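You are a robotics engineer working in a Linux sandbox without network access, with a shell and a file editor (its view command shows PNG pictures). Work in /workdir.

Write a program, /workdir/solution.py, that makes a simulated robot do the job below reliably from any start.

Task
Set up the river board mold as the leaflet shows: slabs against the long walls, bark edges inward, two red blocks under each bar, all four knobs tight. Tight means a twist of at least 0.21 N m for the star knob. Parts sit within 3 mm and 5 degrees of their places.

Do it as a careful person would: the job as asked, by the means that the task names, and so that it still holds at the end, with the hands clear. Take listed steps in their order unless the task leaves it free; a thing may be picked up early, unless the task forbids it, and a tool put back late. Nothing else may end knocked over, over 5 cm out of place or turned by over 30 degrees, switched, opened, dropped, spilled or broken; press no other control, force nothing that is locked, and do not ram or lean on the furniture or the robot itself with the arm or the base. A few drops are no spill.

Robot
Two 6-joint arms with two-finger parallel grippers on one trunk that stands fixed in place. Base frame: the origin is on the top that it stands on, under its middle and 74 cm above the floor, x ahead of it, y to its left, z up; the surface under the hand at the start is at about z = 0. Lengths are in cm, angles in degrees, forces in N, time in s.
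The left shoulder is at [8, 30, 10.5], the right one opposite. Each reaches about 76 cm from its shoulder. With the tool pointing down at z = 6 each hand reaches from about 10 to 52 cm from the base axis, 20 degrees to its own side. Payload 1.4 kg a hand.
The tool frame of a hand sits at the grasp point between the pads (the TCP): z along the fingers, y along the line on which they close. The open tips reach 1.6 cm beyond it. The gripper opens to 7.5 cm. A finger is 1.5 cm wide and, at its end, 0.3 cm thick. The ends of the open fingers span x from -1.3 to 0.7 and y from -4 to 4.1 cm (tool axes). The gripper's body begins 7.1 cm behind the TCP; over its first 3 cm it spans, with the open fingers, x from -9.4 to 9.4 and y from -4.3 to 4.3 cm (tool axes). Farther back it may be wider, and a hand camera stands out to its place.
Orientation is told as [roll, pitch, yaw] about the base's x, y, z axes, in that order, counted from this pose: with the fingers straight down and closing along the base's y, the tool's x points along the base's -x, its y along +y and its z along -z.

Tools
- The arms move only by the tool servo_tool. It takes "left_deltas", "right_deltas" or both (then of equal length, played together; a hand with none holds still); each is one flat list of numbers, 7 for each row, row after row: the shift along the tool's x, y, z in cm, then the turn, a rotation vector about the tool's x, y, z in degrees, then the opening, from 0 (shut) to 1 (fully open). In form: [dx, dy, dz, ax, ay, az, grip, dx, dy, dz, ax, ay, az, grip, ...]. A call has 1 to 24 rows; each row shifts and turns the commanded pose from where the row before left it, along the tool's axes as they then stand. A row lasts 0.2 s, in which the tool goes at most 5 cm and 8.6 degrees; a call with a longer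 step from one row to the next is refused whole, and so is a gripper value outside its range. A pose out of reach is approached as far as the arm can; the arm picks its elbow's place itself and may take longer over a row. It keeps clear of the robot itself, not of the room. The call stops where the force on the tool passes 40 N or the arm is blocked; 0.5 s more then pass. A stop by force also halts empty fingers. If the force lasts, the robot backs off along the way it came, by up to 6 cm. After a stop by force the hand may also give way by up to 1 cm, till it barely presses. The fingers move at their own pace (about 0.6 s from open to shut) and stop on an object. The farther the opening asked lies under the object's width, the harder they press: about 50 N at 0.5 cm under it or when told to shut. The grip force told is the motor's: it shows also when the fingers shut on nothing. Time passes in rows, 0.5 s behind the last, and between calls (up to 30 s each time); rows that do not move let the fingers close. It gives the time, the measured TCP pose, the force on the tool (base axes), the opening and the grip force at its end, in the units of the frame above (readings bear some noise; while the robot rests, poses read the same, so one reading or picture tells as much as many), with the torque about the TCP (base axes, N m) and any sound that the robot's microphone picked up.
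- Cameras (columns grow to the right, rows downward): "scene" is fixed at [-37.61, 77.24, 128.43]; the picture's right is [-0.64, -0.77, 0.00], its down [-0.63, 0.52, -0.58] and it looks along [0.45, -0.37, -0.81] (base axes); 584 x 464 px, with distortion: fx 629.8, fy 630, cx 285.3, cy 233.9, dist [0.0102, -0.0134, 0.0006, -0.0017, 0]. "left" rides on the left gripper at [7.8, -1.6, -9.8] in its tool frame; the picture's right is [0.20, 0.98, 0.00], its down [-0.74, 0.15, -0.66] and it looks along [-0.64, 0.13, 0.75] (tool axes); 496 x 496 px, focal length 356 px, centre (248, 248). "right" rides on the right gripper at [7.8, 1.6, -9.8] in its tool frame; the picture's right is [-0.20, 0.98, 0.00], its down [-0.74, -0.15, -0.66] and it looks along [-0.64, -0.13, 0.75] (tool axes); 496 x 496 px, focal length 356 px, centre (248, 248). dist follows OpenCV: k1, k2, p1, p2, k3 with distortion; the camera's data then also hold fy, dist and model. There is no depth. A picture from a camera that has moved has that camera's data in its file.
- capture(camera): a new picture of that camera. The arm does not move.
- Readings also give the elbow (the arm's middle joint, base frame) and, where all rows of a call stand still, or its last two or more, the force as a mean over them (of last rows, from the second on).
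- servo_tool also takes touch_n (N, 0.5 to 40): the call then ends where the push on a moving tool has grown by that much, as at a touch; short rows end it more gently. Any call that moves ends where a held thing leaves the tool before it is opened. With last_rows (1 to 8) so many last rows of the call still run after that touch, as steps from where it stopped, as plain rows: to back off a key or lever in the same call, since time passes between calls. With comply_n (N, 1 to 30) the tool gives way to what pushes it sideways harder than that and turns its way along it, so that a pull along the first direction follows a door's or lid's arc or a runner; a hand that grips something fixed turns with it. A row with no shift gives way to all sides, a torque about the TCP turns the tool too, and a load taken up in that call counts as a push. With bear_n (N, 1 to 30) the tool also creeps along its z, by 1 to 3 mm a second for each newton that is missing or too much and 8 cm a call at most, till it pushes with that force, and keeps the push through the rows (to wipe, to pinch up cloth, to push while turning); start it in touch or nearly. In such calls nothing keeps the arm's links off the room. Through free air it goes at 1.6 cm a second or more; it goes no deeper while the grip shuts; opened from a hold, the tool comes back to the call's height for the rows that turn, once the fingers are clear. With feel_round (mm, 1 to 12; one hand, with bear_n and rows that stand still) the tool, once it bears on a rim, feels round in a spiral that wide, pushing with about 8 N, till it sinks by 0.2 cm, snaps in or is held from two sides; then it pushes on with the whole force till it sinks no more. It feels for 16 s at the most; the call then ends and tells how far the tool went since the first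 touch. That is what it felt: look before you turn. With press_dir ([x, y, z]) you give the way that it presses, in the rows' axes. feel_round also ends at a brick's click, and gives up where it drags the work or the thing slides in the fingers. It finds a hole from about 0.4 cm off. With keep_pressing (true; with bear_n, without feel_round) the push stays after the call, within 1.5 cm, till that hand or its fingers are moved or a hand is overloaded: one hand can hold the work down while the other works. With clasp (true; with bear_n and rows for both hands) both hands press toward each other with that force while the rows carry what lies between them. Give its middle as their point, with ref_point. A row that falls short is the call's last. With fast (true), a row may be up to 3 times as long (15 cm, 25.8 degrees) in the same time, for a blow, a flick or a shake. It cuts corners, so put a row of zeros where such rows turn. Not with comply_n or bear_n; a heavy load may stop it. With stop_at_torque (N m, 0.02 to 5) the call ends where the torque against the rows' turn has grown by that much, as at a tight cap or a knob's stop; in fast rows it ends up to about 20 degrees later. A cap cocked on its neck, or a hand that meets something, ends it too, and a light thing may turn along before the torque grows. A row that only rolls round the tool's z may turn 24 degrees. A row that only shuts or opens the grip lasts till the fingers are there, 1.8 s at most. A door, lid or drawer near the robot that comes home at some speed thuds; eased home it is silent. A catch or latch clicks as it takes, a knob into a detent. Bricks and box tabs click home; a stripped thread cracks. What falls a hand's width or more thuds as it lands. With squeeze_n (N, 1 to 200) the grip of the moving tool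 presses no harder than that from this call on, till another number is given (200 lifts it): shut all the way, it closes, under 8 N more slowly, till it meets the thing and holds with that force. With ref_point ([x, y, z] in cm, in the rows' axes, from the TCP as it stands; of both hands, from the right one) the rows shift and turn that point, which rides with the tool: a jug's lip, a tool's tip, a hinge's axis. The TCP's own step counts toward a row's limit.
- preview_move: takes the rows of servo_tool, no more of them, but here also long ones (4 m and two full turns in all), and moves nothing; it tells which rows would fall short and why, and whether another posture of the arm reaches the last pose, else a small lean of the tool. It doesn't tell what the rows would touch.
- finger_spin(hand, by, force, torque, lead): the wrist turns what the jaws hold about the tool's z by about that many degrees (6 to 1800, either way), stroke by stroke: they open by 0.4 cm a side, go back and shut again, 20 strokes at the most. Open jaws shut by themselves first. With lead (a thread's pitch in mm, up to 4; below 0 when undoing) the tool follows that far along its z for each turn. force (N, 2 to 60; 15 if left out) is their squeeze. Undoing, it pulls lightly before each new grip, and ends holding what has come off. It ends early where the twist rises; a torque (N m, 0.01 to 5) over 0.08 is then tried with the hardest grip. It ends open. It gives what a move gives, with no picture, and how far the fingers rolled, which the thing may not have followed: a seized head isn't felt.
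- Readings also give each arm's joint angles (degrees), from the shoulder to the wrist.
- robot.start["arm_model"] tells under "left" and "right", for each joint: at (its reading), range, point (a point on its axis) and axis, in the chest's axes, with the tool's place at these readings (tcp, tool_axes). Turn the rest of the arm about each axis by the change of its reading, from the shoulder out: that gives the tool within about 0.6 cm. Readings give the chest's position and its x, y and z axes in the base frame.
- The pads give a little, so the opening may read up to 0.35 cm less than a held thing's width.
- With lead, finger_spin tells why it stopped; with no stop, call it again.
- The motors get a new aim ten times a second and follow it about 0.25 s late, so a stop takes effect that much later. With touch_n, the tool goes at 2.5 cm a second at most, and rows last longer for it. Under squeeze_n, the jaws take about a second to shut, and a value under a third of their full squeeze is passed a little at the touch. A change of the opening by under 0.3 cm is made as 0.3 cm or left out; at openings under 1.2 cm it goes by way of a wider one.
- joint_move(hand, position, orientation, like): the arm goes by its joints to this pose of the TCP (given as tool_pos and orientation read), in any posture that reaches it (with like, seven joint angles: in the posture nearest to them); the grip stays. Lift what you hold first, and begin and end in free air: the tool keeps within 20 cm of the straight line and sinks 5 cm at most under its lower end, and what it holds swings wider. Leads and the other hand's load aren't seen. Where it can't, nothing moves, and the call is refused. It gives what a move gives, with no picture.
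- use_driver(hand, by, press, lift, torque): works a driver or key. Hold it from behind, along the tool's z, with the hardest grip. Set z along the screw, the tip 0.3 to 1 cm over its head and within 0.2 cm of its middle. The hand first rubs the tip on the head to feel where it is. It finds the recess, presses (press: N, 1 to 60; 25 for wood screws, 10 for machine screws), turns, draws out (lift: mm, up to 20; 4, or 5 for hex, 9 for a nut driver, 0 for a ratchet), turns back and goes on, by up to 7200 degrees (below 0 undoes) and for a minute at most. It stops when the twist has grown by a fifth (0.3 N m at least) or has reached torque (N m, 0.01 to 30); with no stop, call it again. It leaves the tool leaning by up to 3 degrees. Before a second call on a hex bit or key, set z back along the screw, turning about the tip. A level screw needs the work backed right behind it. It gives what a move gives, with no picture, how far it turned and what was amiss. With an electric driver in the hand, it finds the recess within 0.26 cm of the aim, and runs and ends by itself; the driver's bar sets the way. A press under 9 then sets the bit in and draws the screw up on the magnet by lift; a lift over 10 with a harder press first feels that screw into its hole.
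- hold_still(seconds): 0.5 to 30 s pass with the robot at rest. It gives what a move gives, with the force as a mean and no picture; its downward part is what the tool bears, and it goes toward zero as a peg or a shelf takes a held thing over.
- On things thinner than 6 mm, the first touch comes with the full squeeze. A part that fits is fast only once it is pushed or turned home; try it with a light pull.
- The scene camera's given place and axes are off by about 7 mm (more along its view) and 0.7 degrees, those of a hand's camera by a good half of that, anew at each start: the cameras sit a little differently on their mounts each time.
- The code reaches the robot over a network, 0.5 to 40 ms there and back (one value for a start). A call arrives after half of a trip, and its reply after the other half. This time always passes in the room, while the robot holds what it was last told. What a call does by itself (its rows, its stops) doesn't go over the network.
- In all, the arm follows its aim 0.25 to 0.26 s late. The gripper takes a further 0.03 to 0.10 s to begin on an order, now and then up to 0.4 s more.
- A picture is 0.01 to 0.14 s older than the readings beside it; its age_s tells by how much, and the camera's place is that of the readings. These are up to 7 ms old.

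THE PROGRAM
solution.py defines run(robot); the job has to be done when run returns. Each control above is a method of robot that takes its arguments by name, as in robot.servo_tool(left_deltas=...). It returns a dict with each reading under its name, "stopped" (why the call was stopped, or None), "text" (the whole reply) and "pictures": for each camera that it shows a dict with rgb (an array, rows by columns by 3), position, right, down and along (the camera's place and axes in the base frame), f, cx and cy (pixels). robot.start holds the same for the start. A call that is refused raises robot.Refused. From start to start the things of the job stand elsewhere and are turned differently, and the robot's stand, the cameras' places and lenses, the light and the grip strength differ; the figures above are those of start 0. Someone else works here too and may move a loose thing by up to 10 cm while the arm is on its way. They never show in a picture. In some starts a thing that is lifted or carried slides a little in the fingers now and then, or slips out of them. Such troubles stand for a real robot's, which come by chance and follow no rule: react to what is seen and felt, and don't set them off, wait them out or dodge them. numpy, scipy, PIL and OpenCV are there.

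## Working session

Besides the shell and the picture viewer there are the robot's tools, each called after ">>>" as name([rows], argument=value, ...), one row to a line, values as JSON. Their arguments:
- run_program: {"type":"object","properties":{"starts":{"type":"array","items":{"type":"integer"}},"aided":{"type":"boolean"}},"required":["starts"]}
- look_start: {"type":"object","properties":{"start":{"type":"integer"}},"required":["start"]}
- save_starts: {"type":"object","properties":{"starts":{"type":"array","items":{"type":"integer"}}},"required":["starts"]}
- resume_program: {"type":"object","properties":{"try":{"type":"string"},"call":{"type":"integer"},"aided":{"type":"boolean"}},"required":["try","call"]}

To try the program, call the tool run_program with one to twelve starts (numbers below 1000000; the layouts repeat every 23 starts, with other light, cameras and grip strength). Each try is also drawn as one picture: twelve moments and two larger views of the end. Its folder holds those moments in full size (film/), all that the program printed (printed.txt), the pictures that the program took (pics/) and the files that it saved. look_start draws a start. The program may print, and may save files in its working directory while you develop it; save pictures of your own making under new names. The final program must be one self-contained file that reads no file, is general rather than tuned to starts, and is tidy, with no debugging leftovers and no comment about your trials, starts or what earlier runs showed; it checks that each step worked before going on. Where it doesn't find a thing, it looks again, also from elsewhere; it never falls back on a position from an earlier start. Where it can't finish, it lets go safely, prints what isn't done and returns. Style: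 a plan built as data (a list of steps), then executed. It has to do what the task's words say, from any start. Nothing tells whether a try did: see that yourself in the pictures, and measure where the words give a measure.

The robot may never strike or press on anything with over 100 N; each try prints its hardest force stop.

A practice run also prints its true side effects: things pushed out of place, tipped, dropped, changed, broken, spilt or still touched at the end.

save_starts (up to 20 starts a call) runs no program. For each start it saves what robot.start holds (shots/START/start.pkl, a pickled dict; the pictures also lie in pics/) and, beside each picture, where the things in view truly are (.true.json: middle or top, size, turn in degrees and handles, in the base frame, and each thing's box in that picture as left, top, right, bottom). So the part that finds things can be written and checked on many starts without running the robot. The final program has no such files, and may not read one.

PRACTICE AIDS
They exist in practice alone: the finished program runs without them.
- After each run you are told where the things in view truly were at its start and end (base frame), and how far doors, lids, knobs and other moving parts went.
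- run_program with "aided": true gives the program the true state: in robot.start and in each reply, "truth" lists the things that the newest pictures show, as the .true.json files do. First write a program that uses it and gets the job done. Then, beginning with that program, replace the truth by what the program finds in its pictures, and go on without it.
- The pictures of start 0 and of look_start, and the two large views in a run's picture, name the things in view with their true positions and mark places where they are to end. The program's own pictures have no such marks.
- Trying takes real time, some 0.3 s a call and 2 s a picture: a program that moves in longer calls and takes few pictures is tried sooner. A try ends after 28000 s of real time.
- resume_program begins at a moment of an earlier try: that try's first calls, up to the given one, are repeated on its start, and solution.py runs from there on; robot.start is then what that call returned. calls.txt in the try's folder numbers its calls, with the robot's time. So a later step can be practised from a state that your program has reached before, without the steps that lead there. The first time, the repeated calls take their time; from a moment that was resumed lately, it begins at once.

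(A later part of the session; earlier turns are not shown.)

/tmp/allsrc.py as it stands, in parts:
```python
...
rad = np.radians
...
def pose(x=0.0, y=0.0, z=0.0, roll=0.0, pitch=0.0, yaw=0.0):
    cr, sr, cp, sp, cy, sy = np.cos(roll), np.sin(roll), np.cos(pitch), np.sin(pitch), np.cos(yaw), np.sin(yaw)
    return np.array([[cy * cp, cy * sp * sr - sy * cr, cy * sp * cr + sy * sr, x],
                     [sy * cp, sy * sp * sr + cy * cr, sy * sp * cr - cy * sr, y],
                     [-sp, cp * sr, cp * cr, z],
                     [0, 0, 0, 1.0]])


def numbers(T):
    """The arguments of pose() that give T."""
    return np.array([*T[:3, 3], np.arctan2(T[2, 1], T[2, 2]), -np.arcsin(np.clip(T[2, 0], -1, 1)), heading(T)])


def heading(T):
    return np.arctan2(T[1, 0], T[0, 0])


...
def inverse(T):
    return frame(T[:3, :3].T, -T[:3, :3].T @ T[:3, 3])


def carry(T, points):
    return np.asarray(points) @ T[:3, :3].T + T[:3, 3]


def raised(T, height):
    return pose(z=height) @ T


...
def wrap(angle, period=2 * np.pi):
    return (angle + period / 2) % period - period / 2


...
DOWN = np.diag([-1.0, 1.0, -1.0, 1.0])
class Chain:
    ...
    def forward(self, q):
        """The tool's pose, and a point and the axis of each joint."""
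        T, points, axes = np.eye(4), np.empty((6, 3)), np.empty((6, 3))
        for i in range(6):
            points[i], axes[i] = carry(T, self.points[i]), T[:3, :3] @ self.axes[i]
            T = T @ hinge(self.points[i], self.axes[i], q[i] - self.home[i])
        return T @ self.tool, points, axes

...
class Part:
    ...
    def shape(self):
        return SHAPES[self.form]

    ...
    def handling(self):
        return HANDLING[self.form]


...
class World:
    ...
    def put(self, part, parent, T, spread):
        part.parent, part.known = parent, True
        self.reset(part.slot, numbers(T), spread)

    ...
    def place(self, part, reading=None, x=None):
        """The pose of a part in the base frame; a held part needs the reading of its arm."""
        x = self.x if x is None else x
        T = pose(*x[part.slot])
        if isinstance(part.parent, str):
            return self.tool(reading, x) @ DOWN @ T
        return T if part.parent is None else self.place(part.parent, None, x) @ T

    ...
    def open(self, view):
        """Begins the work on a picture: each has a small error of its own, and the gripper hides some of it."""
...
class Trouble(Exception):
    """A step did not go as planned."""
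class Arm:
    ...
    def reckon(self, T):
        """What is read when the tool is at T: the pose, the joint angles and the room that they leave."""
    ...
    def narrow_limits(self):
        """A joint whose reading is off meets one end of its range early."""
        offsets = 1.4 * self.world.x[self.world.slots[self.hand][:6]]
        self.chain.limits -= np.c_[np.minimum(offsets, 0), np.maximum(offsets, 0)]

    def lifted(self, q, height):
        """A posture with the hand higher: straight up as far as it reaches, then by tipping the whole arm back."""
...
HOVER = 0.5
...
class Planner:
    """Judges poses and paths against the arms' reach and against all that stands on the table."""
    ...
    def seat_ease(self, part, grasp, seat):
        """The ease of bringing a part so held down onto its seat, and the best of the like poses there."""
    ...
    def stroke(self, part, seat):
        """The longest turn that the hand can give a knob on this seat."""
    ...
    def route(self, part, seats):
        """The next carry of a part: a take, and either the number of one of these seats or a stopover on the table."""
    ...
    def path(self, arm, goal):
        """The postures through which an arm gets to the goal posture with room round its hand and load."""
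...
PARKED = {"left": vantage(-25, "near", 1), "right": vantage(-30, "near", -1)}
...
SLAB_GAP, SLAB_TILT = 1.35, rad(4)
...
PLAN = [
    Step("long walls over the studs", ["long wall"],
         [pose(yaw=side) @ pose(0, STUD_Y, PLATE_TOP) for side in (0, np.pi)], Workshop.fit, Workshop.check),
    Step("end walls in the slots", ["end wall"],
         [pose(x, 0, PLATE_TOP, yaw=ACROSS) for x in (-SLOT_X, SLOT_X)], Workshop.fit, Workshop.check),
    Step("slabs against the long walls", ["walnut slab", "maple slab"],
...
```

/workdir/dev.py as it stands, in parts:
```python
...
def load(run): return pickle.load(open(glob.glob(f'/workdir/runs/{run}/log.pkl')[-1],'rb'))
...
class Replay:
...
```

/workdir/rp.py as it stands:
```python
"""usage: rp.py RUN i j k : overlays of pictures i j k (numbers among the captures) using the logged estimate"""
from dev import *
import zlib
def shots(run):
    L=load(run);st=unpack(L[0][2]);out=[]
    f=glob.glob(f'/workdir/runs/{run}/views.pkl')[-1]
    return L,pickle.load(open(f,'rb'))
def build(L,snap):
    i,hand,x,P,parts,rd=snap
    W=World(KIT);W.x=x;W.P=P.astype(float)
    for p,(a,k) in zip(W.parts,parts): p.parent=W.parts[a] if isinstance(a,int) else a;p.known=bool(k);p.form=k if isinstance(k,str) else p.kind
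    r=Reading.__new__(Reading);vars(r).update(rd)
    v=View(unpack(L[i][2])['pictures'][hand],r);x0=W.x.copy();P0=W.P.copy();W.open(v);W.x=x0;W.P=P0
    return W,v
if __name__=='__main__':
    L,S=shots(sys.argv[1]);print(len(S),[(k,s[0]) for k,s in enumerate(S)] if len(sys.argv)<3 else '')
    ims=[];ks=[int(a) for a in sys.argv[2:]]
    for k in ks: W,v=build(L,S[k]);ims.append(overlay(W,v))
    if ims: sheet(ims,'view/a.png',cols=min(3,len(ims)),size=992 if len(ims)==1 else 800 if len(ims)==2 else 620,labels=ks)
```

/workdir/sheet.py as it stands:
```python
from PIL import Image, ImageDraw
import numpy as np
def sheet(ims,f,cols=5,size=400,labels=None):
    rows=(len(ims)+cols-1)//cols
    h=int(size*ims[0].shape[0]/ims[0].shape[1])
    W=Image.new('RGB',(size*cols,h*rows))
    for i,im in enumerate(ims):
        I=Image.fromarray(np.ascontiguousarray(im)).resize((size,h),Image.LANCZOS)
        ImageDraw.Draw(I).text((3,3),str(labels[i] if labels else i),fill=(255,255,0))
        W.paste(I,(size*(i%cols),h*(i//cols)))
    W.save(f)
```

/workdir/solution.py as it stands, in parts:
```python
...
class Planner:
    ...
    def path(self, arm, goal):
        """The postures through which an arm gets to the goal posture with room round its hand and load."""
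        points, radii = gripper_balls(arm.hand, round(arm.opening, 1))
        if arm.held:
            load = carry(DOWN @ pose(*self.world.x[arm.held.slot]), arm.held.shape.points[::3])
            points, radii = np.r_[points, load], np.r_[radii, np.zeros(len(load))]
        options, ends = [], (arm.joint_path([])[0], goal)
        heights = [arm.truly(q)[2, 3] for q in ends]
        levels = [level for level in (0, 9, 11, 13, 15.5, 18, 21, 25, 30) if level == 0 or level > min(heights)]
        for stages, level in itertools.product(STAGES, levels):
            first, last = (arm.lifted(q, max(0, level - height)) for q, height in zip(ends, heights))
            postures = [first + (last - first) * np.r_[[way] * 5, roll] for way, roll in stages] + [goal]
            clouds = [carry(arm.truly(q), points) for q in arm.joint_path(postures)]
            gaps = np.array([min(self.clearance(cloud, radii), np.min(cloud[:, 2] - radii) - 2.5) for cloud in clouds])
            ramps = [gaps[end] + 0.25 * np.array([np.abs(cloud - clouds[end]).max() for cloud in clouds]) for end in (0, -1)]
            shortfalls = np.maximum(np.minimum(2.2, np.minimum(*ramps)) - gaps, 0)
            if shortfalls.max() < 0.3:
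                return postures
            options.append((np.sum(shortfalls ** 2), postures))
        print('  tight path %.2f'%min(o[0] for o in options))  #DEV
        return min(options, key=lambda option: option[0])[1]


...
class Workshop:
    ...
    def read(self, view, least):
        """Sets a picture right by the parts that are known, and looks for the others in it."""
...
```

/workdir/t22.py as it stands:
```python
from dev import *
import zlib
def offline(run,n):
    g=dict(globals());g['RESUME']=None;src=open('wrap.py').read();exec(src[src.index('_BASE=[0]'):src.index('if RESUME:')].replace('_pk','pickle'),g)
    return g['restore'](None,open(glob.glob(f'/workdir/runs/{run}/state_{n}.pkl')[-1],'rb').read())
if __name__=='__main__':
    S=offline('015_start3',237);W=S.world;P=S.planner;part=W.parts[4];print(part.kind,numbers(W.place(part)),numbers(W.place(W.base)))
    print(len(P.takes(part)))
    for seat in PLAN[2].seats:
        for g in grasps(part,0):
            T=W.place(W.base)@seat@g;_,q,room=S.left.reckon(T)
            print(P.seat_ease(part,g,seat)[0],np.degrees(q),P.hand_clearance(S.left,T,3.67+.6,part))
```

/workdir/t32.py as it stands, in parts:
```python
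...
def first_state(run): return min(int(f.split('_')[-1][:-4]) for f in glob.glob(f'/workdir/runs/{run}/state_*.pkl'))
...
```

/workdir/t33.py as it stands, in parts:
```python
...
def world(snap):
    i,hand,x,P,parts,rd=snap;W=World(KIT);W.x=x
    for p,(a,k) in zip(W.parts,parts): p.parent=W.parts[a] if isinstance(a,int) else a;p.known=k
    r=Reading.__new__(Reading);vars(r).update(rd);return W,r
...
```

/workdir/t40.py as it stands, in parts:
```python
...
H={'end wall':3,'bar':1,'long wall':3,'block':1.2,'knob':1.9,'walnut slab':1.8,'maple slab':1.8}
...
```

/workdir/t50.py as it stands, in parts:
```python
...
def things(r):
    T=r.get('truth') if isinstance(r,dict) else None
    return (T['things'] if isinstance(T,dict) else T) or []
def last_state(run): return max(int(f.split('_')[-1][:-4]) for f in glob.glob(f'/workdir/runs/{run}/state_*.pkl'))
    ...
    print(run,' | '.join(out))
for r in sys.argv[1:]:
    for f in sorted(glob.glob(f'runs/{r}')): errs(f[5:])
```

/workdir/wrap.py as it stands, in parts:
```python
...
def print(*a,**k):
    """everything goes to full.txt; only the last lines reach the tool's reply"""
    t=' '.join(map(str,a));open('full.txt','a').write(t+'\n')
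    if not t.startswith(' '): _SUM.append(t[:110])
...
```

```bash
cd /workdir; grep -a -v 'settle\|follow\|\[pic' runs/034_start77/full.txt | sed -n 1,60p | cut -c1-250
```

```text
   excess 1.2
survey 17 [ 0.04 -0.19  0.37  1.62  0.82 -0.56]
 == checkpoint 48  t=80
 pick long wall left [26.45 46.22  0.03] moved 0.13 0.2
   excess 1.3
   held [ 0.04  0.01 -2.32 -0.27 -0.02 -0.17] 2.56
Trouble with the long wall: the left arm was stopped: stopped in row 5 (left hand): the held thing left the tool; the commanded pose is now the measured one
 == checkpoint 56 trouble t=108
 == checkpoint 59  t=110
 pick long wall left [30.53 52.9  -0.01] moved 0.13 0.1
   excess 1.4
   held [ 0.15 -0.   -2.26 -0.1  -0.47 -0.02] 2.56
   held [ 0.15 -0.   -2.26 -0.1  -0.47 -0.02] 2.56
   held [ 0.15 -0.   -2.26 -0.1  -0.47 -0.03] 2.56
  align [ 0.37  0.11 -0.08] [0.37 0.23 0.3 ]
  sink 4.50 [-0.73  0.28 45.7 ] [ 0.73  0.39 46.09] [-0.2  0.  -1.6]
  sink 2.65 [-0.45  0.81 36.15] [ 0.45  0.81 36.3 ] [ 0.5 -0.6  5.3]
  sink 2.65 [-0.62  0.38 27.73] [ 0.62  0.5  28.  ] [-0.6  0.3 -1.5]
  sink -0.55 [-0.5   0.72  0.52] [0.5  0.84 0.67] [ 0.2 -0.5  4.1]
 INSPECT long wall [0.14 0.84 0.58] [0.14 0.94 0.83] ('true', array([0.67, 0.06, 0.  ]))
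 == checkpoint 86  t=144
 pick long wall left [26.88 47.76  0.09] moved 0.02 0.2
   held [ 0.12 -0.   -3.57  0.32 -1.56  0.05] 2.63
SLID long wall [ 0.02  0.02 -1.22  0.01  0.03  0.  ]
 set down [26.54 47.35  0.11 -0.01  0.    0.1 ]
   excess 1.5
 pick long wall left [26.55 47.39  0.1 ] moved 0.03 0.0
   excess 1.3
   held [ 0.    0.01 -2.26 -0.04 -0.14 -0.07] 2.56
 set down [27.69 49.52  0.04  0.   -0.   -0.43]
 pick long wall left [27.58 49.47 -0.43] moved 0.13 0.1
   excess 1.5
   held [  -0.12    0.06   -2.34    0.52   -0.25 -180.24] 2.56
  tight path 75.80
Trouble with the long wall: the left arm was stopped: stopped in row 19 (left hand): the arm was blocked; the commanded pose is now the measured one
 == checkpoint 127 trouble t=204
   excess 2.0
   excess 7.5
 set down [39.87 37.27  0.99 -0.06  0.02  1.87]
   excess 1.7
 == checkpoint 140  t=226
   excess 1.4
 pick long wall left [39.55 37.44  1.86] moved 0.36 0.4
   held [  -0.03    0.01   -2.39    0.28    0.13 -180.04] 2.56
   held [  -0.03    0.01   -2.39    0.28    0.13 -180.04] 2.56
   held [  -0.03    0.01   -2.39    0.28    0.13 -180.04] 2.56
  align [-0.27  0.91 -1.35] [0.27 1.28 1.48]
   held [  -0.03    0.01   -2.39    0.28    0.13 -180.04] 2.56
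  align [ 0.33  0.6  -0.03] [0.33 0.96 0.24]
   held [  -0.03    0.01   -2.39    0.28    0.13 -180.04] 2.56
  align [-0.32  0.59 -0.3 ] [0.32 0.76 0.3 ]
  sink 4.50 [-0.86  0.08 46.55] [ 0.86  0.15 46.79] [ 0.3  0.6 -1.7]
  sink 2.65 [-0.73 -0.31 35.78] [ 0.73  0.34 36.37] [-0.4  1.1  8.5]
  sink 2.65 [-0.56 -0.48 35.64] [ 0.56  0.57 36.49] [-0.9  1.   9. ]
   held [  -0.03    0.01   -2.39    0.28    0.13 -180.04] 2.56
  align [-0.07 -0.5  -0.3 ] [0.07 0.77 0.34]
  sweep [ 0.92 -0.33 30.22]
  sink 2.65 [-0.14  0.09 28.45] [ 0.14  0.12 28.48] [ 1.4  0.5 -1.2]
  sink -0.55 [ 0.39 -0.82  0.28] [0.39 1.09 0.37] [ 1.2 -3.   5.2]
 INSPECT long wall [-0.08 -0.55  0.4 ] [0.08 0.58 0.47] ('true', array([0.67, 0.06, 0.  ]))
```

```bash
cd /workdir; grep -a -c 'tight path' runs/03[04]_start*/full.txt | tr '\n' ' ' | sed 's/runs\///g;s/\/full.txt//g'; echo; grep -a 'tight path' runs/03[04]_start*/full.txt | awk '{print $1,$NF}' | sed 's/runs\///g;s/\/full.txt//g' | sort -k2 -n -r | head -30 | tr '\n' ' '; echo; cat t30.py; python3 t30.py 034_start77 118 132 | cut -c1-220
```

```text
030_start46:0 030_start47:0 030_start48:0 030_start49:1 030_start50:0 030_start51:1 030_start52:0 030_start53:0 030_start54:5 030_start55:3 030_start56:0 030_start57:1 034_start58:1 034_start59:0 034_start60:2 034_start61:0 034_start62:1 034_start63:2 034_start64:0 034_start65:0 034_start66:0 034_start67:0 034_start68:0 034_start77:8 
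030_start55: 474.33 030_start54: 183.24 034_start58: 138.11 034_start77: 75.80 030_start55: 40.24 030_start54: 31.30 034_start77: 26.32 034_start77: 3.86 030_start57: 3.56 034_start60: 3.29 030_start55: 3.16 030_start54: 2.85 034_start77: 2.24 030_start54: 2.21 030_start49: 1.56 034_start77: 0.75 034_start77: 0.60 034_start60: 0.41 034_start77: 0.36 034_start62: 0.35 030_start54: 0.23 034_start63: 0.20 030_start51: 0.19 034_start63: 0.14 034_start77: 0.11 
"""t30.py RUN a b : calls a..b with end poses"""
from dev import *
L=load(sys.argv[1])
a,b=int(sys.argv[2]),int(sys.argv[3])
for i in range(a,min(b+1,len(L))):
    n,k,r=L[i]
    if isinstance(r,str): print(i,n,'REFUSED',r[:100]);continue
    if n=='capture': print(i,'capture',k['camera'], sum(l[0]=='capture' for l in L[:i]));continue
    h='left' if 'left_deltas' in k else 'right'
    print(i,h[0],len(k.get(h+'_deltas',[]))//7,r[h+'_tool_pos'],r[h+'_orientation'],r[h+'_ft_force'],r[h+'_grip_width'],[round(v) for v in r[h+'_joint angles']],(r['stopped'] or '')[:150], r.get('sound') or '')
118 l 4 [28.76, 50.59, 6.64] [-2.0, 0.3, 155.7] [1.1, 2.6, 0.8] 5.58 [-50, 4, 0, 114, 60, 90, 106]  
119 capture left 32
120 l 1 [28.6, 50.61, 6.94] [-2.4, 0.7, 156.0] [2.2, 2.1, 0.6] 5.58 [-50, 3, 0, 114, 60, 90, 106]  
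121 l 1 [28.3, 50.59, 6.96] [-1.9, 0.6, 156.2] [-0.4, -0.8, -0.9] 5.58 [-51, 3, 0, 114, 61, 90, 106]  
122 l 8 [28.46, 50.51, 2.79] [-2.0, 0.6, 156.1] [-0.1, -0.1, 1.7] 5.58 [-50, 6, 0, 121, 51, 90, 106]  
123 l 1 [28.5, 50.51, 2.73] [-2.1, 0.6, 156.1] [-0.7, 1.2, 2.3] 2.56 [-50, 6, 0, 121, 51, 90, 106]  
124 l 1 [27.9, 49.72, 3.83] [0.4, -0.1, 156.2] [-0.7, 0.3, -3.2] 2.56 [-50, 6, 0, 119, 56, 90, 106]  
125 capture left 33
126 l 24 [23.34, 30.1, 17.35] [-5.9, -7.6, 47.1] [1.5, 0.4, -0.2] 2.56 [-9, -22, 0, 110, 82, 90, 38]  
127 l 24 [16.97, 18.19, 19.37] [-19.2, -35.2, -40.2] [-2.4, -5.3, 1.1] 3.02 [22, -41, 0, 119, 73, 61, -17] stopped in row 19 (left hand): the arm was blocked; the commanded pose is now the measured one 
128 l 1 [16.97, 18.21, 19.37] [-19.1, -35.2, -40.3] [-1.6, -6.5, 0.7] 3.02 [22, -41, 0, 119, 73, 61, -17]  
129 l 3 [16.72, 18.09, 21.84] [-18.1, -34.9, -41.9] [-2.2, -3.7, -3.8] 2.77 [24, -38, 0, 112, 78, 62, -17]  
130 l 20 [42.4, 38.77, 8.24] [8.0, 3.0, -74.7] [1.1, -0.3, -1.2] 2.56 [-5, 17, 0, 96, 60, 94, -80]  
131 l 9 [40.98, 37.63, 4.22] [5.0, -1.6, -72.5] [3.2, 0.7, 4.5] 2.56 [-6, 18, 0, 103, 54, 89, -78]  
132 l 5 [40.76, 37.52, 4.12] [4.7, -1.6, -71.9] [1.4, 2.4, 4.8] 2.56 [-6, 18, 0, 103, 54, 89, -77]  
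```

```bash
cd /workdir; cat > t51.py <<'E'
"""time series of true places in the mold: t51.py RUN name x y"""
from t22 import *
from t50 import things,last_state
E
sed -i 's/^for r in sys.argv\[1:\]:/for r in sys.argv[1:] if __name__=="__main__" else ():/' t50.py; cat >> t51.py <<'E'
run,name,sx,sy=sys.argv[1],sys.argv[2],float(sys.argv[3]),float(sys.argv[4])
L=load(run);S=offline(run,last_state(run));y=heading(S.world.place(S.world.base));b=None;prev=None
for i,l in enumerate(L):
    F=things(l[2]);b=next((t for t in F if t['name']=='mold base'),b)
    if not b: continue
    y0=rad(b['yaw']);B=inverse(pose(*b['centre'][:2],0,yaw=y0+np.clip(wrap(y-y0,np.pi),-rad(.5),rad(.5))))
    for t in F:
        if name in t['name'] and 2.5<t['centre'][2]<5:
            d=carry(B,t['centre'])[:2]-[sx,sy];k=(tuple(t['centre']),tuple(b['centre']))
            if np.linalg.norm(d)<1.5 and k!=prev: print(i,10*d,t['centre'],t['yaw'],b['centre'],b['yaw']);prev=k
E
python3 t51.py 034_start61 block 6 3.9; grep -a 'checkpoint' runs/034_start61/full.txt | awk '{print $3}' | tr '\n' ' '; echo; python3 t51.py 034_start62 slab 0 3.6; grep -a 'checkpoint' runs/034_start62/full.txt | awk '{print $3}' | tr '\n' ' '; grep -a 'INSPECT.*slab\|push' runs/034_start62/full.txt
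```

```text
405 [0.96 0.15] [25.7, 21.4, 4.7] 4.0 [32.2, 24.6, 3.8] 173.0
406 [-0.15  1.03] [25.8, 21.3, 4.7] 4.0 [32.2, 24.6, 3.8] 173.0
407 [0.85 1.15] [25.7, 21.3, 4.6] 4.0 [32.2, 24.6, 3.8] 173.0
410 [0.96 0.15] [25.7, 21.4, 4.6] 4.0 [32.2, 24.6, 3.8] 173.0
439 [2.95 0.38] [25.5, 21.4, 4.6] 4.0 [32.2, 24.6, 3.8] 173.0
863 [3.94 0.49] [25.4, 21.4, 4.6] 4.0 [32.2, 24.6, 3.8] 173.0
887 [2.95 0.38] [25.5, 21.4, 4.6] 4.0 [32.2, 24.6, 3.8] 173.0
961 [3.94 0.49] [25.4, 21.4, 4.6] 4.0 [32.2, 24.6, 3.8] 173.0
48 95 143 165 260 311 390 413 442 490 532 559 595 690 806 926 
308 [ -1.52 -13.2 ] [33.0, 34.2, 4.8] 19.0 [33.9, 32.1, 3.8] 19.0
310 [  0.7  -12.92] [33.2, 34.3, 3.2] 19.0 [33.9, 32.1, 3.8] 19.0
311 [  1.64 -13.26] [33.3, 34.3, 3.2] 19.0 [33.9, 32.1, 3.8] 19.0
312 [  0.37 -13.87] [33.2, 34.2, 3.2] 19.0 [33.9, 32.1, 3.8] 19.0
314 [  0.7  -12.92] [33.2, 34.3, 3.2] 19.0 [33.9, 32.1, 3.8] 19.0
315 [  0.7  -12.92] [33.2, 34.3, 3.1] 19.0 [33.9, 32.1, 3.8] 19.0
324 [ 1.09 -8.82] [33.1, 34.7, 3.1] 21.0 [33.9, 32.1, 3.8] 19.0
326 [3.46 0.95] [33.0, 35.7, 3.1] 19.0 [33.9, 32.1, 3.8] 19.0
330 [3.13 0.  ] [33.0, 35.6, 3.2] 19.0 [33.9, 32.1, 3.8] 19.0
331 [3.46 0.95] [33.0, 35.7, 3.1] 19.0 [33.9, 32.1, 3.8] 19.0
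345 [2.52 1.28] [32.9, 35.7, 3.1] 19.0 [33.9, 32.1, 3.8] 19.0
348 [2.19 0.33] [32.9, 35.6, 3.1] 19.0 [33.9, 32.1, 3.8] 19.0
557 [4.4  0.61] [33.1, 35.7, 3.1] 19.0 [33.9, 32.1, 3.8] 19.0
1039 [3.46 0.95] [33.1, 35.7, 3.1] 19.0 [34.0, 32.1, 3.8] 19.0
1097 [4.4  0.61] [33.1, 35.7, 3.1] 19.0 [33.9, 32.1, 3.8] 19.0
1230 [ 4.07 -0.33] [33.1, 35.7, 3.1] 19.0 [33.9, 32.2, 3.8] 19.0
48 72 120 148 213 269 384 414 445 447 487 489 516 560 562 588 610 692 704 737 778 876 994 1116  INSPECT walnut slab [ -1.4  -14.71   0.09] [ 1.4  15.23  0.09] ('true', array([ -1.38, -15.43,  -0.  ]))
  push [ 0.12 -0.01  0.06] [-0.1  3.3  1.9]
 INSPECT walnut slab [-1.42  0.55  0.01] [1.42 0.81 0.01] ('true', array([-1.22,  0.38, -0.  ]))
 INSPECT maple slab [  0.21 -13.63   0.01] [ 0.22 13.86  0.01] ('true', array([  0.54, -12.92,  -0.  ]))
  push [0.02 0.01 0.03] [ 1.1 -2.2 -0.5]
 INSPECT maple slab [ 2.49  0.06 -0.  ] [2.49 0.34 0.01] ('true', array([ 3.21,  0.97, -0.  ]))
  push [ 0.01  0.12 -0.04] [-0.7 -1.2 -1.1]
 INSPECT maple slab [1.83 0.01 0.01] [1.83 0.26 0.02] ('true', array([ 1.94,  0.35, -0.  ]))
  push [0.16 0.18 0.01] [ 2.4 -0.3  1.8]
 INSPECT maple slab [ 1.81  0.04 -0.02] [1.81 0.27 0.04] ('true', array([ 1.94,  0.35, -0.  ]))
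  push [ 0.12  0.09 -0.  ] [ 2.5 -1.9  1.3]
 INSPECT maple slab [ 1.48  0.04 -0.01] [1.48 0.28 0.02] ('true', array([ 1.94,  0.35, -0.  ]))
```

```bash
cd /workdir; cat > t52.py <<'E'
"""moves of seated slabs and blocks in aided runs"""
from t22 import *
from t50 import things,last_state
def go(run):
    L=load(run);S=offline(run,last_state(run));y=heading(S.world.place(S.world.base));b=None;prev={};out=[]
    cps=[int(l.split()[2]) for l in open(f'runs/{run}/full.txt') if l.startswith(' == check')]
    seats=[('slab',0,s*3.6,3.1) for s in(-1,1)]+[('block',x,s*3.9,4.6) for x in(-6,6) for s in(-1,1)]
    hold=None
    for i,l in enumerate(L):
        F=things(l[2]);b=next((t for t in F if t['name']=='mold base'),b)
        if isinstance(l[2],dict) and 'left_tool_pos' in l[2]: r=l[2]
        if not b: continue
        y0=rad(b['yaw']);B=inverse(pose(*b['centre'][:2],0,yaw=y0+np.clip(wrap(y-y0,np.pi),-rad(.5),rad(.5))))
        tp=carry(B,r['left_tool_pos'])
        for k in seats:
            for t in F:
                if k[0] in t['name'] and abs(t['centre'][2]-k[3])<.15:
                    d=10*(carry(B,t['centre'])[:2]-k[1:3])
                    if np.linalg.norm(d)<7:
                        mine=np.linalg.norm(tp[:2]-k[1:3])<(3.2 if k[0]=='slab' else 1.5) and tp[2]<10
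                        if k in prev and not mine and not prev[k][2] and np.linalg.norm(d-prev[k][0])>1.7:
                            out.append('%s(%d,%d) %s->%s @%d..%d tool%s op%.1f'%(k[0][0],k[1],k[2],prev[k][0].round(1),d.round(1),prev[k][1],i,tp.round(),r['left_grip_width']));prev[k]=(d,i,mine)
                        elif k not in prev or mine or prev[k][2]: prev[k]=(d,i,mine)
                        else: prev[k]=(prev[k][0],i,mine)
    print(run,'; '.join(out))
for r in sys.argv[1:]:
    for f in sorted(glob.glob(f'runs/{r}')): go(f[5:])
E
timeout 550 python3 t52.py '034_*' '030_*' | tr -s ' ' | cut -c1-420
```

```text
034_start58 
034_start59 s(0,3) [ 0.6 -0.8]->[ 3.5 -0.1] @457..458 tool[-6. 4. 6.] op5.5; s(0,3) [ 3.5 -0.1]->[ 1.6 -0.6] @593..594 tool[-6. 4. 5.] op5.5
034_start60 
034_start61 s(0,3) [-0.2 1.2]->[2.9 0.6] @438..439 tool[-7. 3. 6.] op5.6; b(6,3) [1. 0.2]->[2.9 0.4] @438..439 tool[-7. 3. 6.] op5.6
034_start62 s(0,3) [2.2 0.3]->[4.4 0.6] @556..557 tool[-6. 4. 6.] op5.6; b(6,3) [-0.2 1.4]->[2. 1.7] @556..557 tool[-6. 4. 6.] op5.6
034_start63 
034_start64 
034_start65 
034_start66 
034_start67 
034_start68 s(0,3) [0.5 0. ]->[ 2.5 -0.1] @409..410 tool[-6. 4. 5.] op5.5; b(6,3) [ 0.6 -0.5]->[ 2.6 -0.5] @409..410 tool[-6. 4. 5.] op5.5
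034_start77 
030_start46 
030_start47 
030_start48 
030_start49 
030_start50 
030_start51 
030_start52 b(6,3) [-0.3 -2.5]->[ 1.3 -3.5] @720..721 tool[ 6. -7. 9.] op2.8
030_start53 
030_start54 b(-6,-3) [ 0.2 -1.4]->[1.3 0.5] @1210..1211 tool[-7. -7. 9.] op3.0; b(6,-3) [ 1.3 -0.7]->[1.4 1.3] @1210..1211 tool[-7. -7. 9.] op3.0; b(-6,-3) [1.3 0.5]->[ 0.7 -1.1] @1326..1327 tool[ 6. -7. 9.] op2.8; s(0,-3) [-0.6 -1. ]->[ 0.8 -0. ] @1523..1524 tool[-6. -7. 11.] op3.0
030_start55 
030_start56 
030_start57 
```

```bash
cd /workdir; python3 t30.py 034_start61 430 441 | cut -c1-150; python3 t30.py 034_start68 403 411 | cut -c1-150;python3 t30.py 034_start59 452 460 | cut -c1-150; awk '/checkpoint 413/,/checkpoint 442/' runs/034_start61/full.txt | cut -c1-120
```

```text
430 l 1 [37.63, 20.34, 5.98] [-0.2, -23.9, -94.9] [0.0, 0.7, 0.3] 2.2 [12, 13, 0, 105, 60, 66, -82]  
431 l 1 [37.77, 20.6, 6.12] [-0.1, -23.9, -94.9] [-3.6, -0.3, -0.8] 2.2 [12, 13, 0, 104, 60, 66, -82]  
432 l 1 [37.92, 20.36, 6.13] [0.4, -24.0, -95.2] [2.0, 0.0, 0.5] 2.2 [12, 13, 0, 104, 60, 66, -82]  
433 l 1 [37.78, 20.58, 6.09] [-0.1, -23.9, -95.0] [1.5, -0.6, 0.1] 2.2 [12, 13, 0, 104, 60, 66, -82]  
434 capture left 85
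435 l 2 [37.69, 20.44, 5.62] [-0.2, -23.9, -95.3] [0.2, 0.9, 3.1] 2.2 [12, 13, 0, 105, 59, 66, -83]  
436 l 1 [37.75, 20.56, 5.63] [-0.2, -23.9, -95.0] [-0.3, -0.3, 1.2] 2.2 [12, 13, 0, 105, 59, 66, -83]  
437 capture left 86
438 l 1 [37.77, 20.55, 5.63] [-0.2, -23.9, -94.8] [1.6, -1.0, 2.5] 2.29 [12, 13, 0, 105, 59, 66, -82]  
439 l 1 [38.48, 20.45, 5.74] [1.7, -24.1, -95.8] [1.0, 0.0, 1.0] 5.6 [12, 13, 0, 105, 58, 66, -83]  
440 l 2 [37.54, 20.65, 7.77] [-1.1, -23.8, -94.6] [-2.1, -0.3, -1.3] 5.6 [12, 12, 0, 101, 65, 66, -83]  
441 l 2 [37.62, 20.65, 9.7] [-0.9, -23.8, -94.5] [-1.2, 0.2, -1.4] 7.51 [12, 12, 0, 97, 69, 66, -82]  
403 l 1 [28.19, 29.0, 5.69] [-0.7, 1.8, -88.5] [-0.6, 0.8, 5.4] 2.17 [15, -6, 0, 126, 61, 92, -74]  
404 l 1 [28.17, 29.06, 5.66] [-0.8, 1.7, -88.3] [-0.6, -1.4, 5.6] 2.17 [14, -6, 0, 126, 61, 91, -74]  
405 l 1 [28.17, 29.07, 5.66] [-0.8, 1.8, -88.4] [-1.6, 0.3, 6.1] 2.17 [14, -6, 0, 126, 61, 92, -74]  
406 l 1 [28.18, 29.02, 5.66] [-0.8, 1.8, -88.4] [-2.0, -0.6, 6.2] 2.17 [15, -6, 0, 126, 61, 92, -74]  
407 l 1 [28.17, 29.06, 5.65] [-0.9, 1.7, -88.3] [-2.8, -1.0, 6.6] 2.17 [14, -6, 0, 126, 61, 91, -74]  
408 capture left 82
409 l 1 [28.17, 29.07, 5.62] [-1.0, 1.7, -88.3] [-1.5, -1.6, 6.9] 2.26 [14, -6, 0, 126, 61, 91, -74]  
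410 l 1 [27.63, 29.14, 5.42] [-2.2, 1.8, -88.3] [-1.9, 0.2, 4.8] 5.54 [14, -6, 0, 127, 62, 91, -74]  
411 l 2 [27.25, 29.11, 7.19] [-4.2, 1.8, -88.3] [-1.3, -0.5, -2.1] 5.56 [14, -6, 0, 123, 68, 91, -74]  
452 l 1 [28.94, 28.26, 5.99] [-1.7, 1.7, -104.0] [-1.1, -1.7, 6.9] 2.13 [16, -6, 0, 126, 62, 92, -87]  
453 l 1 [28.95, 28.26, 5.99] [-1.7, 1.7, -104.0] [0.2, -1.6, 8.3] 2.13 [16, -6, 0, 126, 62, 92, -87]  
454 l 1 [28.94, 28.24, 5.99] [-1.7, 1.8, -104.1] [-1.1, 0.3, 8.3] 2.13 [17, -6, 0, 126, 62, 92, -87]  
455 l 1 [28.94, 28.25, 5.97] [-1.8, 1.7, -104.0] [-0.8, -0.5, 10.2] 2.13 [17, -6, 0, 126, 62, 92, -87]  
456 capture left 91
457 l 1 [28.95, 28.28, 5.88] [-1.9, 1.7, -103.9] [-1.7, -0.7, 8.4] 2.22 [16, -6, 0, 126, 62, 92, -87]  
458 l 1 [28.42, 28.39, 5.53] [-3.2, 1.3, -103.7] [-2.3, -1.5, 6.7] 5.52 [16, -6, 0, 126, 62, 91, -87]  
459 l 2 [28.12, 28.41, 7.27] [-4.9, 1.2, -103.7] [-2.3, 1.4, -1.6] 5.52 [16, -6, 0, 122, 68, 91, -87]  
460 l 2 [28.04, 28.42, 9.24] [-5.2, 1.2, -103.8] [-0.4, 1.1, -1.7] 7.5 [16, -6, 0, 118, 73, 91, -87]  
 == checkpoint 413  t=550
    [pic 82]
   follow block 0.97 0.5
 pick block left [ 21.69 -21.66  -0.01] moved 0.14 0.0
   settle [-1.58  1.24  2.53] [-0.04  0.19 -0.02]
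   settle [0.22 0.34 2.23] [-0.14 -0.19  0.13]
   settle [-0.55 -1.06 -1.95] [-0.09  0.16 -0.12]
   settle [-0.05  0.64 -1.95] [ 0.21 -0.02  0.06]
   settle [-0.45  0.64 -1.95] [0.31 0.07 0.02]
   settle [-0.45  0.54 -1.55] [0.21 0.07 0.02]
    [pic 83]
   follow block 1.0 0.075
   held [-0.2   0.02 -1.74 22.72  2.52 90.35] 2.2
    [pic 84]
   follow block 1.0 0.075
   held [-0.2   0.02 -1.74 22.72  2.52 90.35] 2.2
   follow base 0.91 0.03
   settle [-0.74 -1.4   0.54] [-0.14 -0.43 -0.05]
   settle [-1.74  1.2  -0.86] [0.01 0.11 0.01]
   settle [-0.74 -1.7  -0.26] [0.01 0.11 0.01]
   settle [0.66 0.9  1.14] [0.   0.02 0.05]
   settle [ 2.16 -1.5   1.24] [-0.14 -0.43 -0.05]
   settle [0.76 0.7  0.84] [ 0.    0.02 -0.05]
    [pic 85]
   follow block 0.95 0.075
   held [-0.2   0.02 -1.74 22.72  2.53 90.35] 2.2
   follow base 0.91 0.03
  align [0.49 0.85 0.6 ] [0.49 0.85 0.6 ]
   settle [-0.3  -0.62  0.27] [-0.03  0.04 -0.25]
   settle [0.3  0.58 0.37] [-0.03  0.04  0.05]
    [pic 86]
   follow block 0.97 0.075
   held [-0.2   0.02 -1.74 22.72  2.54 90.35] 2.2
   follow base 0.9 0.03
  align [0.12 0.76 0.44] [0.12 0.76 0.44]
  laid [0.12 0.76 1.04] ('true', array([1.07, 1.16, 0.2 ]))
   excess 1.4
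    [pic 87]
   follow base 0.84 0.03
   follow base 0.84 0.4
   follow block 0.84 0.35
   follow block 0.84 0.9
 INSPECT block [-1.74  0.11  0.15] [1.74 0.11 0.15] ('true', array([-1.91,  0.79,  0.2 ]))
 == checkpoint 442  t=586
```

```bash
cd /workdir; cat > t53.py <<'E'
"""what happens at the release of blocks"""
from t22 import *
from t50 import things
R=[]
for f in sorted(glob.glob('runs/034_*')+glob.glob('runs/030_*')):
    L=load(f[5:])
    for i,(n,k,r) in enumerate(L):
        if n=='servo_tool' and k.get('squeeze_n')==4 and 'left_deltas' in k and k['left_deltas'][-1]==0 and 2.0<r['left_grip_width']<2.45 and 5<r['left_tool_pos'][2]<6.4:
            j=max(a for a in range(i) if L[a][0]=='servo_tool');seq=[L[a][2] for a in(j,i,i+1,i+2)]
            tp=np.array([s['left_tool_pos'] for s in seq]);B=[]
            for s in seq:
                c=[t['centre'] for t in things(s) if t['name']=='red block' and t['centre'][2]>4]
                c=min(c,key=lambda c:np.linalg.norm(c-tp[0])) if c else None
                B.append(c if c is not None and np.linalg.norm((c-tp[0])[:2])<2.5 else [np.nan]*3)
            B=np.array(B)
            if np.isnan(B[0,0]): continue
            T=pose(0,0,0,*rad(seq[0]['left_orientation']));a=heading(T);M=pose(yaw=a)[:3,:3]
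            R.append((f[-2:],i,seq[0]['left_orientation'][1],seq[0]['left_ft_force'][2],B[0,2],10*np.diff(tp,axis=0)@M,10*np.diff(B,axis=0)@M,seq[2]['left_grip_width']))
for r in R:
    tot=np.nansum(r[6][:,:2],0)
    if np.linalg.norm(tot)>1.3: print(r[0],r[1],'p%.0f F%.0f z%.1f'%r[2:5],'hand',*r[5].round(1),'block',*r[6][:,:2].round(1),r[7])
print(len(R));D=np.array([r[6][:,:2] for r in R]);print('rms',np.sqrt(np.nanmean(D**2,0)));H=np.array([r[5] for r in R]);print('hand rms',np.sqrt(np.mean(H**2,0)),H.mean(0))
for lo,hi in((4.5,4.65),(4.65,4.75),(4.75,5)):
    m=np.array([lo<r[4]<hi for r in R]);print(lo,m.sum(),np.sqrt(np.mean(np.nansum(D[m],1)**2,0)))
E
timeout 550 python3 t53.py | tr -s ' ' | cut -c1-200
```

```text
51 496 p1 F0 z4.7 hand [-1.8 0.3 0.3] [ 0.1 -0. 0. ] [-2. 0.2 22.6] block [-1. 1.] [0. 0.] [0. 0.] 5.58
53 461 p5 F-0 z4.6 hand [0.4 0.4 0.1] [-0.1 -0.2 0. ] [-2.4 1.9 23.7] block [0.7 1.2] [0. 0.] [0. 0.] 5.6
58 394 p0 F1 z4.7 hand [ 0.4 -0.4 -0.7] [-0.3 -0.2 0. ] [-0.9 -3.8 22.6] block [-1. -0.1] [-0.9 -1.1] [0. 0.] 5.55
58 422 p2 F0 z4.7 hand [0. 0. 0.] [-0.1 -0. -0.1] [-1. 3.2 25.7] block [0. 0.] [-2.1 0.8] [0. 0.] 5.58
58 522 p0 F-0 z4.8 hand [-0.9 0.3 -0.8] [0.1 0. 0.2] [-1.4 -1.2 23.7] block [-1.1 0.9] [0. 0.] [0. 0.] 5.57
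59 457 p2 F10 z4.6 hand [-0.3 0. -0.9] [ 0.2 -5.4 -3.5] [ 0.5 -3. 17.4] block [0. 0.] [-0.7 2.9] [0. 0.] 5.52
61 438 p-24 F1 z4.6 hand [0.1 0.2 0. ] [0.4 7.2 1.1] [-1.2 -9.5 20.3] block [0. 0.] [ 0.3 -3. ] [0. 0.] 5.6
62 441 p0 F-2 z4.7 hand [-0.1 0.1 0.5] [-0.4 0.1 0.1] [-0.3 -1.6 26.9] block [0. 0.] [-2.2 -0.4] [0. 0.] 5.6
62 556 p-5 F5 z4.7 hand [-0.3 0.1 -0.6] [-1.4 -5.4 -1.7] [-0.9 -3.1 19.8] block [0. 0.] [-0.4 2.2] [0. 0.] 5.57
67 537 p-8 F4 z4.7 hand [ 0. 0.1 -0.1] [0. 0.7 0.2] [-0. -1.6 23.8] block [0.1 1. ] [ 1. -0.1] [0. 0.] 5.59
68 409 p2 F7 z4.6 hand [-0.1 0. -0.3] [-0.9 -5.4 -2. ] [ 0.2 -3.8 17.7] block [0. 0.] [0.1 2. ] [0. 0.] 5.54
68 518 p-3 F-1 z4.7 hand [ 0.8 -0. 0. ] [-0.4 0.3 0. ] [ 0.2 2.4 25.5] block [0. 1.] [ 1. -0.] [0. 0.] 5.57
77 605 p-1 F3 z4.6 hand [-0.1 -0.3 -0.2] [-0.1 0. -0.7] [-2.1 1.1 21.5] block [-1.1 -0.9] [0. 0.] [0. 0.] 5.54
107
rms [[0.5 0.39]
 [0.59 0.6 ]
 [0.01 0.1 ]]
hand rms [[ 0.35 0.24 0.33]
 [ 0.66 1.24 0.83]
 [ 1.97 3. 22.59]] [[-0.03 0.02 -0.11]
 [-0.01 -0.1 -0.33]
 [-1.22 -0.26 22.49]]
4.5 45 [0.45 0.83]
4.65 53 [0.77 0.56]
4.75 9 [0.76 0.56]
```

```bash
cd /workdir; cat > t54.py <<'E'
"""replays a run with its own program and saves the state at each tight path"""
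import sys,os,pickle,glob,zlib
run=sys.argv[1];src=open(f'/workdir/runs/{run}/solution.py').read()
from dev import Replay,EndOfLog
n=sum('tight path' in l for l in open(f'/workdir/runs/{run}/full.txt'))
src=src.replace("        print('  tight path","        TIGHT(self,arm,goal,min(o[0] for o in options));print('  tight path")
R=Replay(run);d=f'/workdir/runs/tp_{run}';os.makedirs(d,exist_ok=True);os.chdir(d);G={'__name__':'x'};seen=[]
def TIGHT(P,arm,goal,v):
    seen.append(v)
    if v>1.4:
        class S: world=P.world;room=P.room;arms=P.arms;robot=arm.robot
        G['checkpoint'](S);pickle.dump((arm.hand,goal,v),open('goal_%d.pkl'%(len(arm.robot.log)-1),'wb'))
    if len(seen)>=n: raise SystemExit
G['TIGHT']=TIGHT
exec(compile(src,'s','exec'),G)
try: G['_run'](G['_Log'](R))
except (EndOfLog,SystemExit) as e: print(run,seen,repr(e))
E
(for r in 034_start77 030_start55 034_start60; do timeout 280 python3 t54.py $r; done > /tmp/o1.txt 2>&1 & for r in 034_start58 030_start54 030_start57; do timeout 280 python3 t54.py $r; done > /tmp/o2.txt 2>&1; wait); cut -c1-300 /tmp/o1.txt /tmp/o2.txt; ls runs/tp_*/goal*
```

```text
034_start77 [] EndOfLog('110 servo_tool')
030_start55 [] EndOfLog('138 capture')
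034_start60 [] EndOfLog('83 servo_tool')
034_start58 [] EndOfLog('151 servo_tool')
030_start54 [] EndOfLog('159 capture')
030_start57 [] EndOfLog('58 capture')ls: cannot access 'runs/tp_*/goal*': No such file or directory
```

```bash
cd /workdir; rm -rf runs/tp_*; cat > t55.py <<'E'
"""offline routing with paths"""
from t22 import *
import builtins
from t32 import first_state
TP=[]
def sim(run,save=True):
    S=offline(run,first_state(run));W=S.world;P=S.planner;out=[];t=time.time()
    if int(run[:3])<34: [a.narrow_limits() for a in S.arms.values()]
    def at(arm,q): arm.reading.q=q.copy();arm.aim=arm.reading.tool=arm.chain.forward(q)[0];_,arm.reading.points,arm.reading.axes=arm.chain.forward(q)
    def move(arm,q,tag):
        for a in S.arms.values():
            if a is not arm and np.abs(a.reading.q-PARKED[a.hand]).max()>.1: move(a,PARKED[a.hand],'park') if tag!='park' else 0
        del TP[:];q0=arm.reading.q.copy();ps=P.path(arm,q)
        if TP and TP[0]>1:
            out.append('[%s %s %.0f]'%(tag,arm.held.kind if arm.held else '',TP[0]))
            if save: pickle.dump((S.world,S.room,{h:(a.reading.q,a.opening,a.held and W.parts.index(a.held)) for h,a in S.arms.items()},arm.hand,q,run),open('/tmp/tp/%s_%d.pkl'%(run,len(out)),'wb'))
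        at(arm,q)
    def over(arm,T,h,tag):
        q=arm.reckon(T)[1];move(arm,arm.lifted(q,h),tag);return q
    for step in PLAN:
        parts=[p for p in W.parts if p.kind in step.kinds];todo=list(parts);free=list(range(len(step.seats)));fails=0
        while todo and fails<len(todo):
            todo.sort(key=S.remoteness);part=todo[fails]
            if not part.known: out.append('?'+part.kind);todo.remove(part);continue
            try:
                s=''
                for _ in range(4):
                    take,i,stop=P.route(part,[step.seats[k] for k in free]);arm=take.arm;s+=arm.hand[0]
                    arm.opening=take.opening;q=over(arm,W.place(part)@take.approach,part.shape.height+1.3,'pick')
                    arm.opening=0;arm.held=part;W.put(part,arm.hand,DOWN@inverse(take.grasp),0);at(arm,arm.lifted(q,2.5))
                    if i is None:
                        q=over(arm,stop@take.grasp,2,'stop');W.put(part,None,stop,0);arm.held=None;arm.opening=take.opening;at(arm,arm.lifted(q,part.shape.height+1.5))
                    else:
                        seat=step.seats[free.pop(i)];goal=P.seat_ease(part,take.grasp,seat)[1];B=W.place(W.base)
                        if part.kind=='knob':
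                            st=P.stroke(part,seat);s+='%d'%round(np.degrees(st[1])/60);goal=seat@pose(yaw=heading(st.tool)-heading(take.grasp))
                        over(arm,B@raised(goal,part.handling.ledges[0]+HOVER)@take.grasp,1.5,'seat')
                        if 'slab' in part.kind: seat=seat@pose(y=SLAB_GAP)
                        arm.held=None;arm.opening=7.5;at(arm,arm.lifted(arm.reckon(B@goal@take.grasp)[1],max(3,part.handling.ledges[0]+.5)+2))
                        W.put(part,W.base,seat,0);break
                else: raise Trouble('loop')
                out.append(s);todo.remove(part);fails=0
            except Trouble as e: out.append('!%s%s'%(part.kind,numbers(W.place(part))[[0,1,5]]));fails+=1
        out.append('|')
    builtins.print(run,' '.join(out),'%.0fs'%(time.time()-t),flush=True)
def hook(*a):
    if 'tight path' in str(a[0]): TP.append(float(a[0].split()[-1]))
Planner.path.__globals__['print']=hook
if __name__=='__main__':
    import os;os.makedirs('/tmp/tp',exist_ok=True)
    for r in sys.argv[1:]: sim(r)
E
(timeout 570 python3 t55.py $(ls runs | grep '^030_') > /tmp/o1.txt 2>&1 &  timeout 570 python3 t55.py $(ls runs | grep '^034_') > /tmp/o2.txt 2>&1; wait; cat /tmp/o1.txt /tmp/o2.txt)
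```

```text
030_start46 l ll | l l | l ll | l l l rl | l l | l3 l3 l3 rl3 | 14s
030_start47 l l | l l | l l | l l l rl | l l | l3 rl3 ll3 rl3 | 14s
030_start48 l ll | l l | l l | l l l rl | l l | l3 l3 ll3 ll3 | 13s
030_start49 l ll | l l | l l | l l l rl | l l | l3 l3 l3 l3 | 13s
030_start50 l l | l ll | l l | l l l l | l l | rl3 ll3 ll3 rl3 | 13s
030_start51 l l | l ll | l l | l l l rl | l l | [pick  1] l3 rl3 ll3 ll3 | 16s
030_start52 l ll | l ll | l ll | l l l rl | l l | l3 l3 l3 ll3 | 15s
030_start53 l ll | l l | l l | l l l rl | l l | l3 l3 ll3 rl3 | 15s
030_start54 l ll | l l | l l | [pick  39] ll l l l | l l | l1 [pick  5] [stop knob 3] ll2 l3 rl3 | 18s
030_start55 l ll | l l | l ll | l l l rl | l l | l3 rl3 ll3 rl3 | 17s
030_start56 l ll | l l | l ll | l l l rl | l l | l3 l3 l3 rl3 | 16s
030_start57 l l | l l | l l | l l l rl | l l | l3 l3 rl3 ll3 | 17s
034_start58 l ll | l l | l ll | rl l rl rl | l l | l3 l3 rl3 rl3 | 18s
034_start59 l ll | l l | l ll | rl l l l | l rl | l3 l3 rl3 rl3 | 15s
034_start60 l ll | l ll | l l | [seat block 2] l l l l | l l | rl3 l3 ll3 rl3 | 14s
034_start61 l ll | l l | l rl | l l rl rl | l l | l3 l3 rl3 rl3 | 16s
034_start62 l ll | l ll | l ll | l l l l | l l | l3 l3 ll3 rl3 | 14s
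034_start63 l ll | l l | l ll | l l l rl | l l | l3 rl3 ll3 rl3 | 16s
034_start64 l ll | l l | l l | l l rl rl | l l | l3 l3 rl3 rl3 | 16s
034_start65 l l | l ll | l l | l l l rl | l l | l3 l3 ll3 rl3 | 14s
034_start66 l l | l l | l l | l l l rl | l l | ll3 rl3 ll3 rl3 | 17s
034_start67 l ll | l l | l ll | l l l rl | l l | rl3 l3 l3 ll3 | 17s
034_start68 l ll | l ll | l ll | l l l rl | l l | l3 l3 rl3 rl3 | 17s
034_start77 l ll | l l | l l | [pick  39] ll l l l | l l | l3 [pick  3] rl3 l3 rl1 | 19s
```

```bash
cd /workdir; for r in 030_start55 034_start58 034_start77 030_start57 034_start60; do echo "== $r"; grep -a -v 'settle\|follow\|excess' runs/$r/full.txt | grep -a -B4 -A2 -E 'tight path ([0-9]{2,}|[3-9])\.' | cut -c1-130; done
```

```text
== 030_start55
 INSPECT maple slab [1.29 0.6  0.03] [1.29 0.66 0.03] ('true', array([ 0.35,  1.01, -0.  ]))
 == checkpoint 359  t=515
    [pic 73]
 pick block left [11.27 -5.92  0.  ] moved 5.29 0.0
  tight path 40.24
    [pic 74]
 pick block left [ 6.97 -4.41  0.  ] moved 4.55 0.1
  tight path 474.33
    [pic 75]
 pick block left [ 6.93 -4.49  0.  ] moved 0.09 0.0
    [pic 76]
   held [  0.11  -0.03  -1.91   8.03 -14.67 -30.85] 2.17
  tight path 3.16
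    [pic 77]
   held [  0.11  -0.03  -1.91   8.03 -14.67 -30.85] 2.17
== 034_start58
   held [ 0.13  0.01 -1.89 -0.72 -1.33 -0.01] 2.21
 set down [ 10.51 -10.67  -0.02   0.    -0.01  -0.  ]
    [pic 73]
 pick block left [12.48 -3.21  0.  ] moved 7.71 0.1
  tight path 138.11
    [pic 74]
 pick block left [12.36 -3.12  0.  ] moved 0.15 0.0
== 034_start77
    [pic 32]
 pick long wall left [27.58 49.47 -0.43] moved 0.13 0.1
    [pic 33]
   held [  -0.12    0.06   -2.34    0.52   -0.25 -180.24] 2.56
  tight path 75.80
Trouble with the long wall: the left arm was stopped: stopped in row 19 (left hand): the arm was blocked; the commanded pose is no
 == checkpoint 127 trouble t=204
--
 pick block left [ 9.6  -0.25  0.  ] moved 0.09 0.1
    [pic 82]
   held [  0.51  -0.07  -1.64  15.83 -26.1  -33.02] 2.16
 set down [12.88 -2.51  0.42 -0.02 -0.   -0.  ]
  tight path 26.32
    [pic 83]
 pick block left [12.9  -2.48 -0.  ] moved 0.04 0.0
--
  twist 29 [-0.71  1.12 23.94] [1.2 0.9 1.6] 2.81 stopped in row 6 (left hand): the torque grew by the amount asked; the commanded
  twist 0 [-0.8   1.22 23.88] [ 0.  -1.7  1.4] 2.81 stopped in row 3 (left hand): the torque grew by the amount asked; the command
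 TIGHT 2182
 == checkpoint 791  t=1116
  tight path 3.86
    [pic 141]
 pick knob left [ 3.96 -9.33  0.49] moved 0.21 0.1
== 030_start57
    [pic 106]
 pick knob left [ 9.01 -6.04  0.46] moved 0.09 0.2
    [pic 107]
   held [  0.02   0.06  -2.06  -0.57   0.81 120.22] 2.86
  tight path 3.56
    [pic 108]
   held [  0.02   0.06  -2.06  -0.57   0.81 120.22] 2.79
== 034_start60
    [pic 93]
 pick block left [ 9.61 -1.41  0.01] moved 0.09 0.3
    [pic 94]
   held [  0.34  -0.02  -1.94   7.97 -15.12 -30.88] 2.15
  tight path 3.29
    [pic 95]
   held [  0.34  -0.02  -1.94   7.97 -15.12 -30.88] 2.15
```

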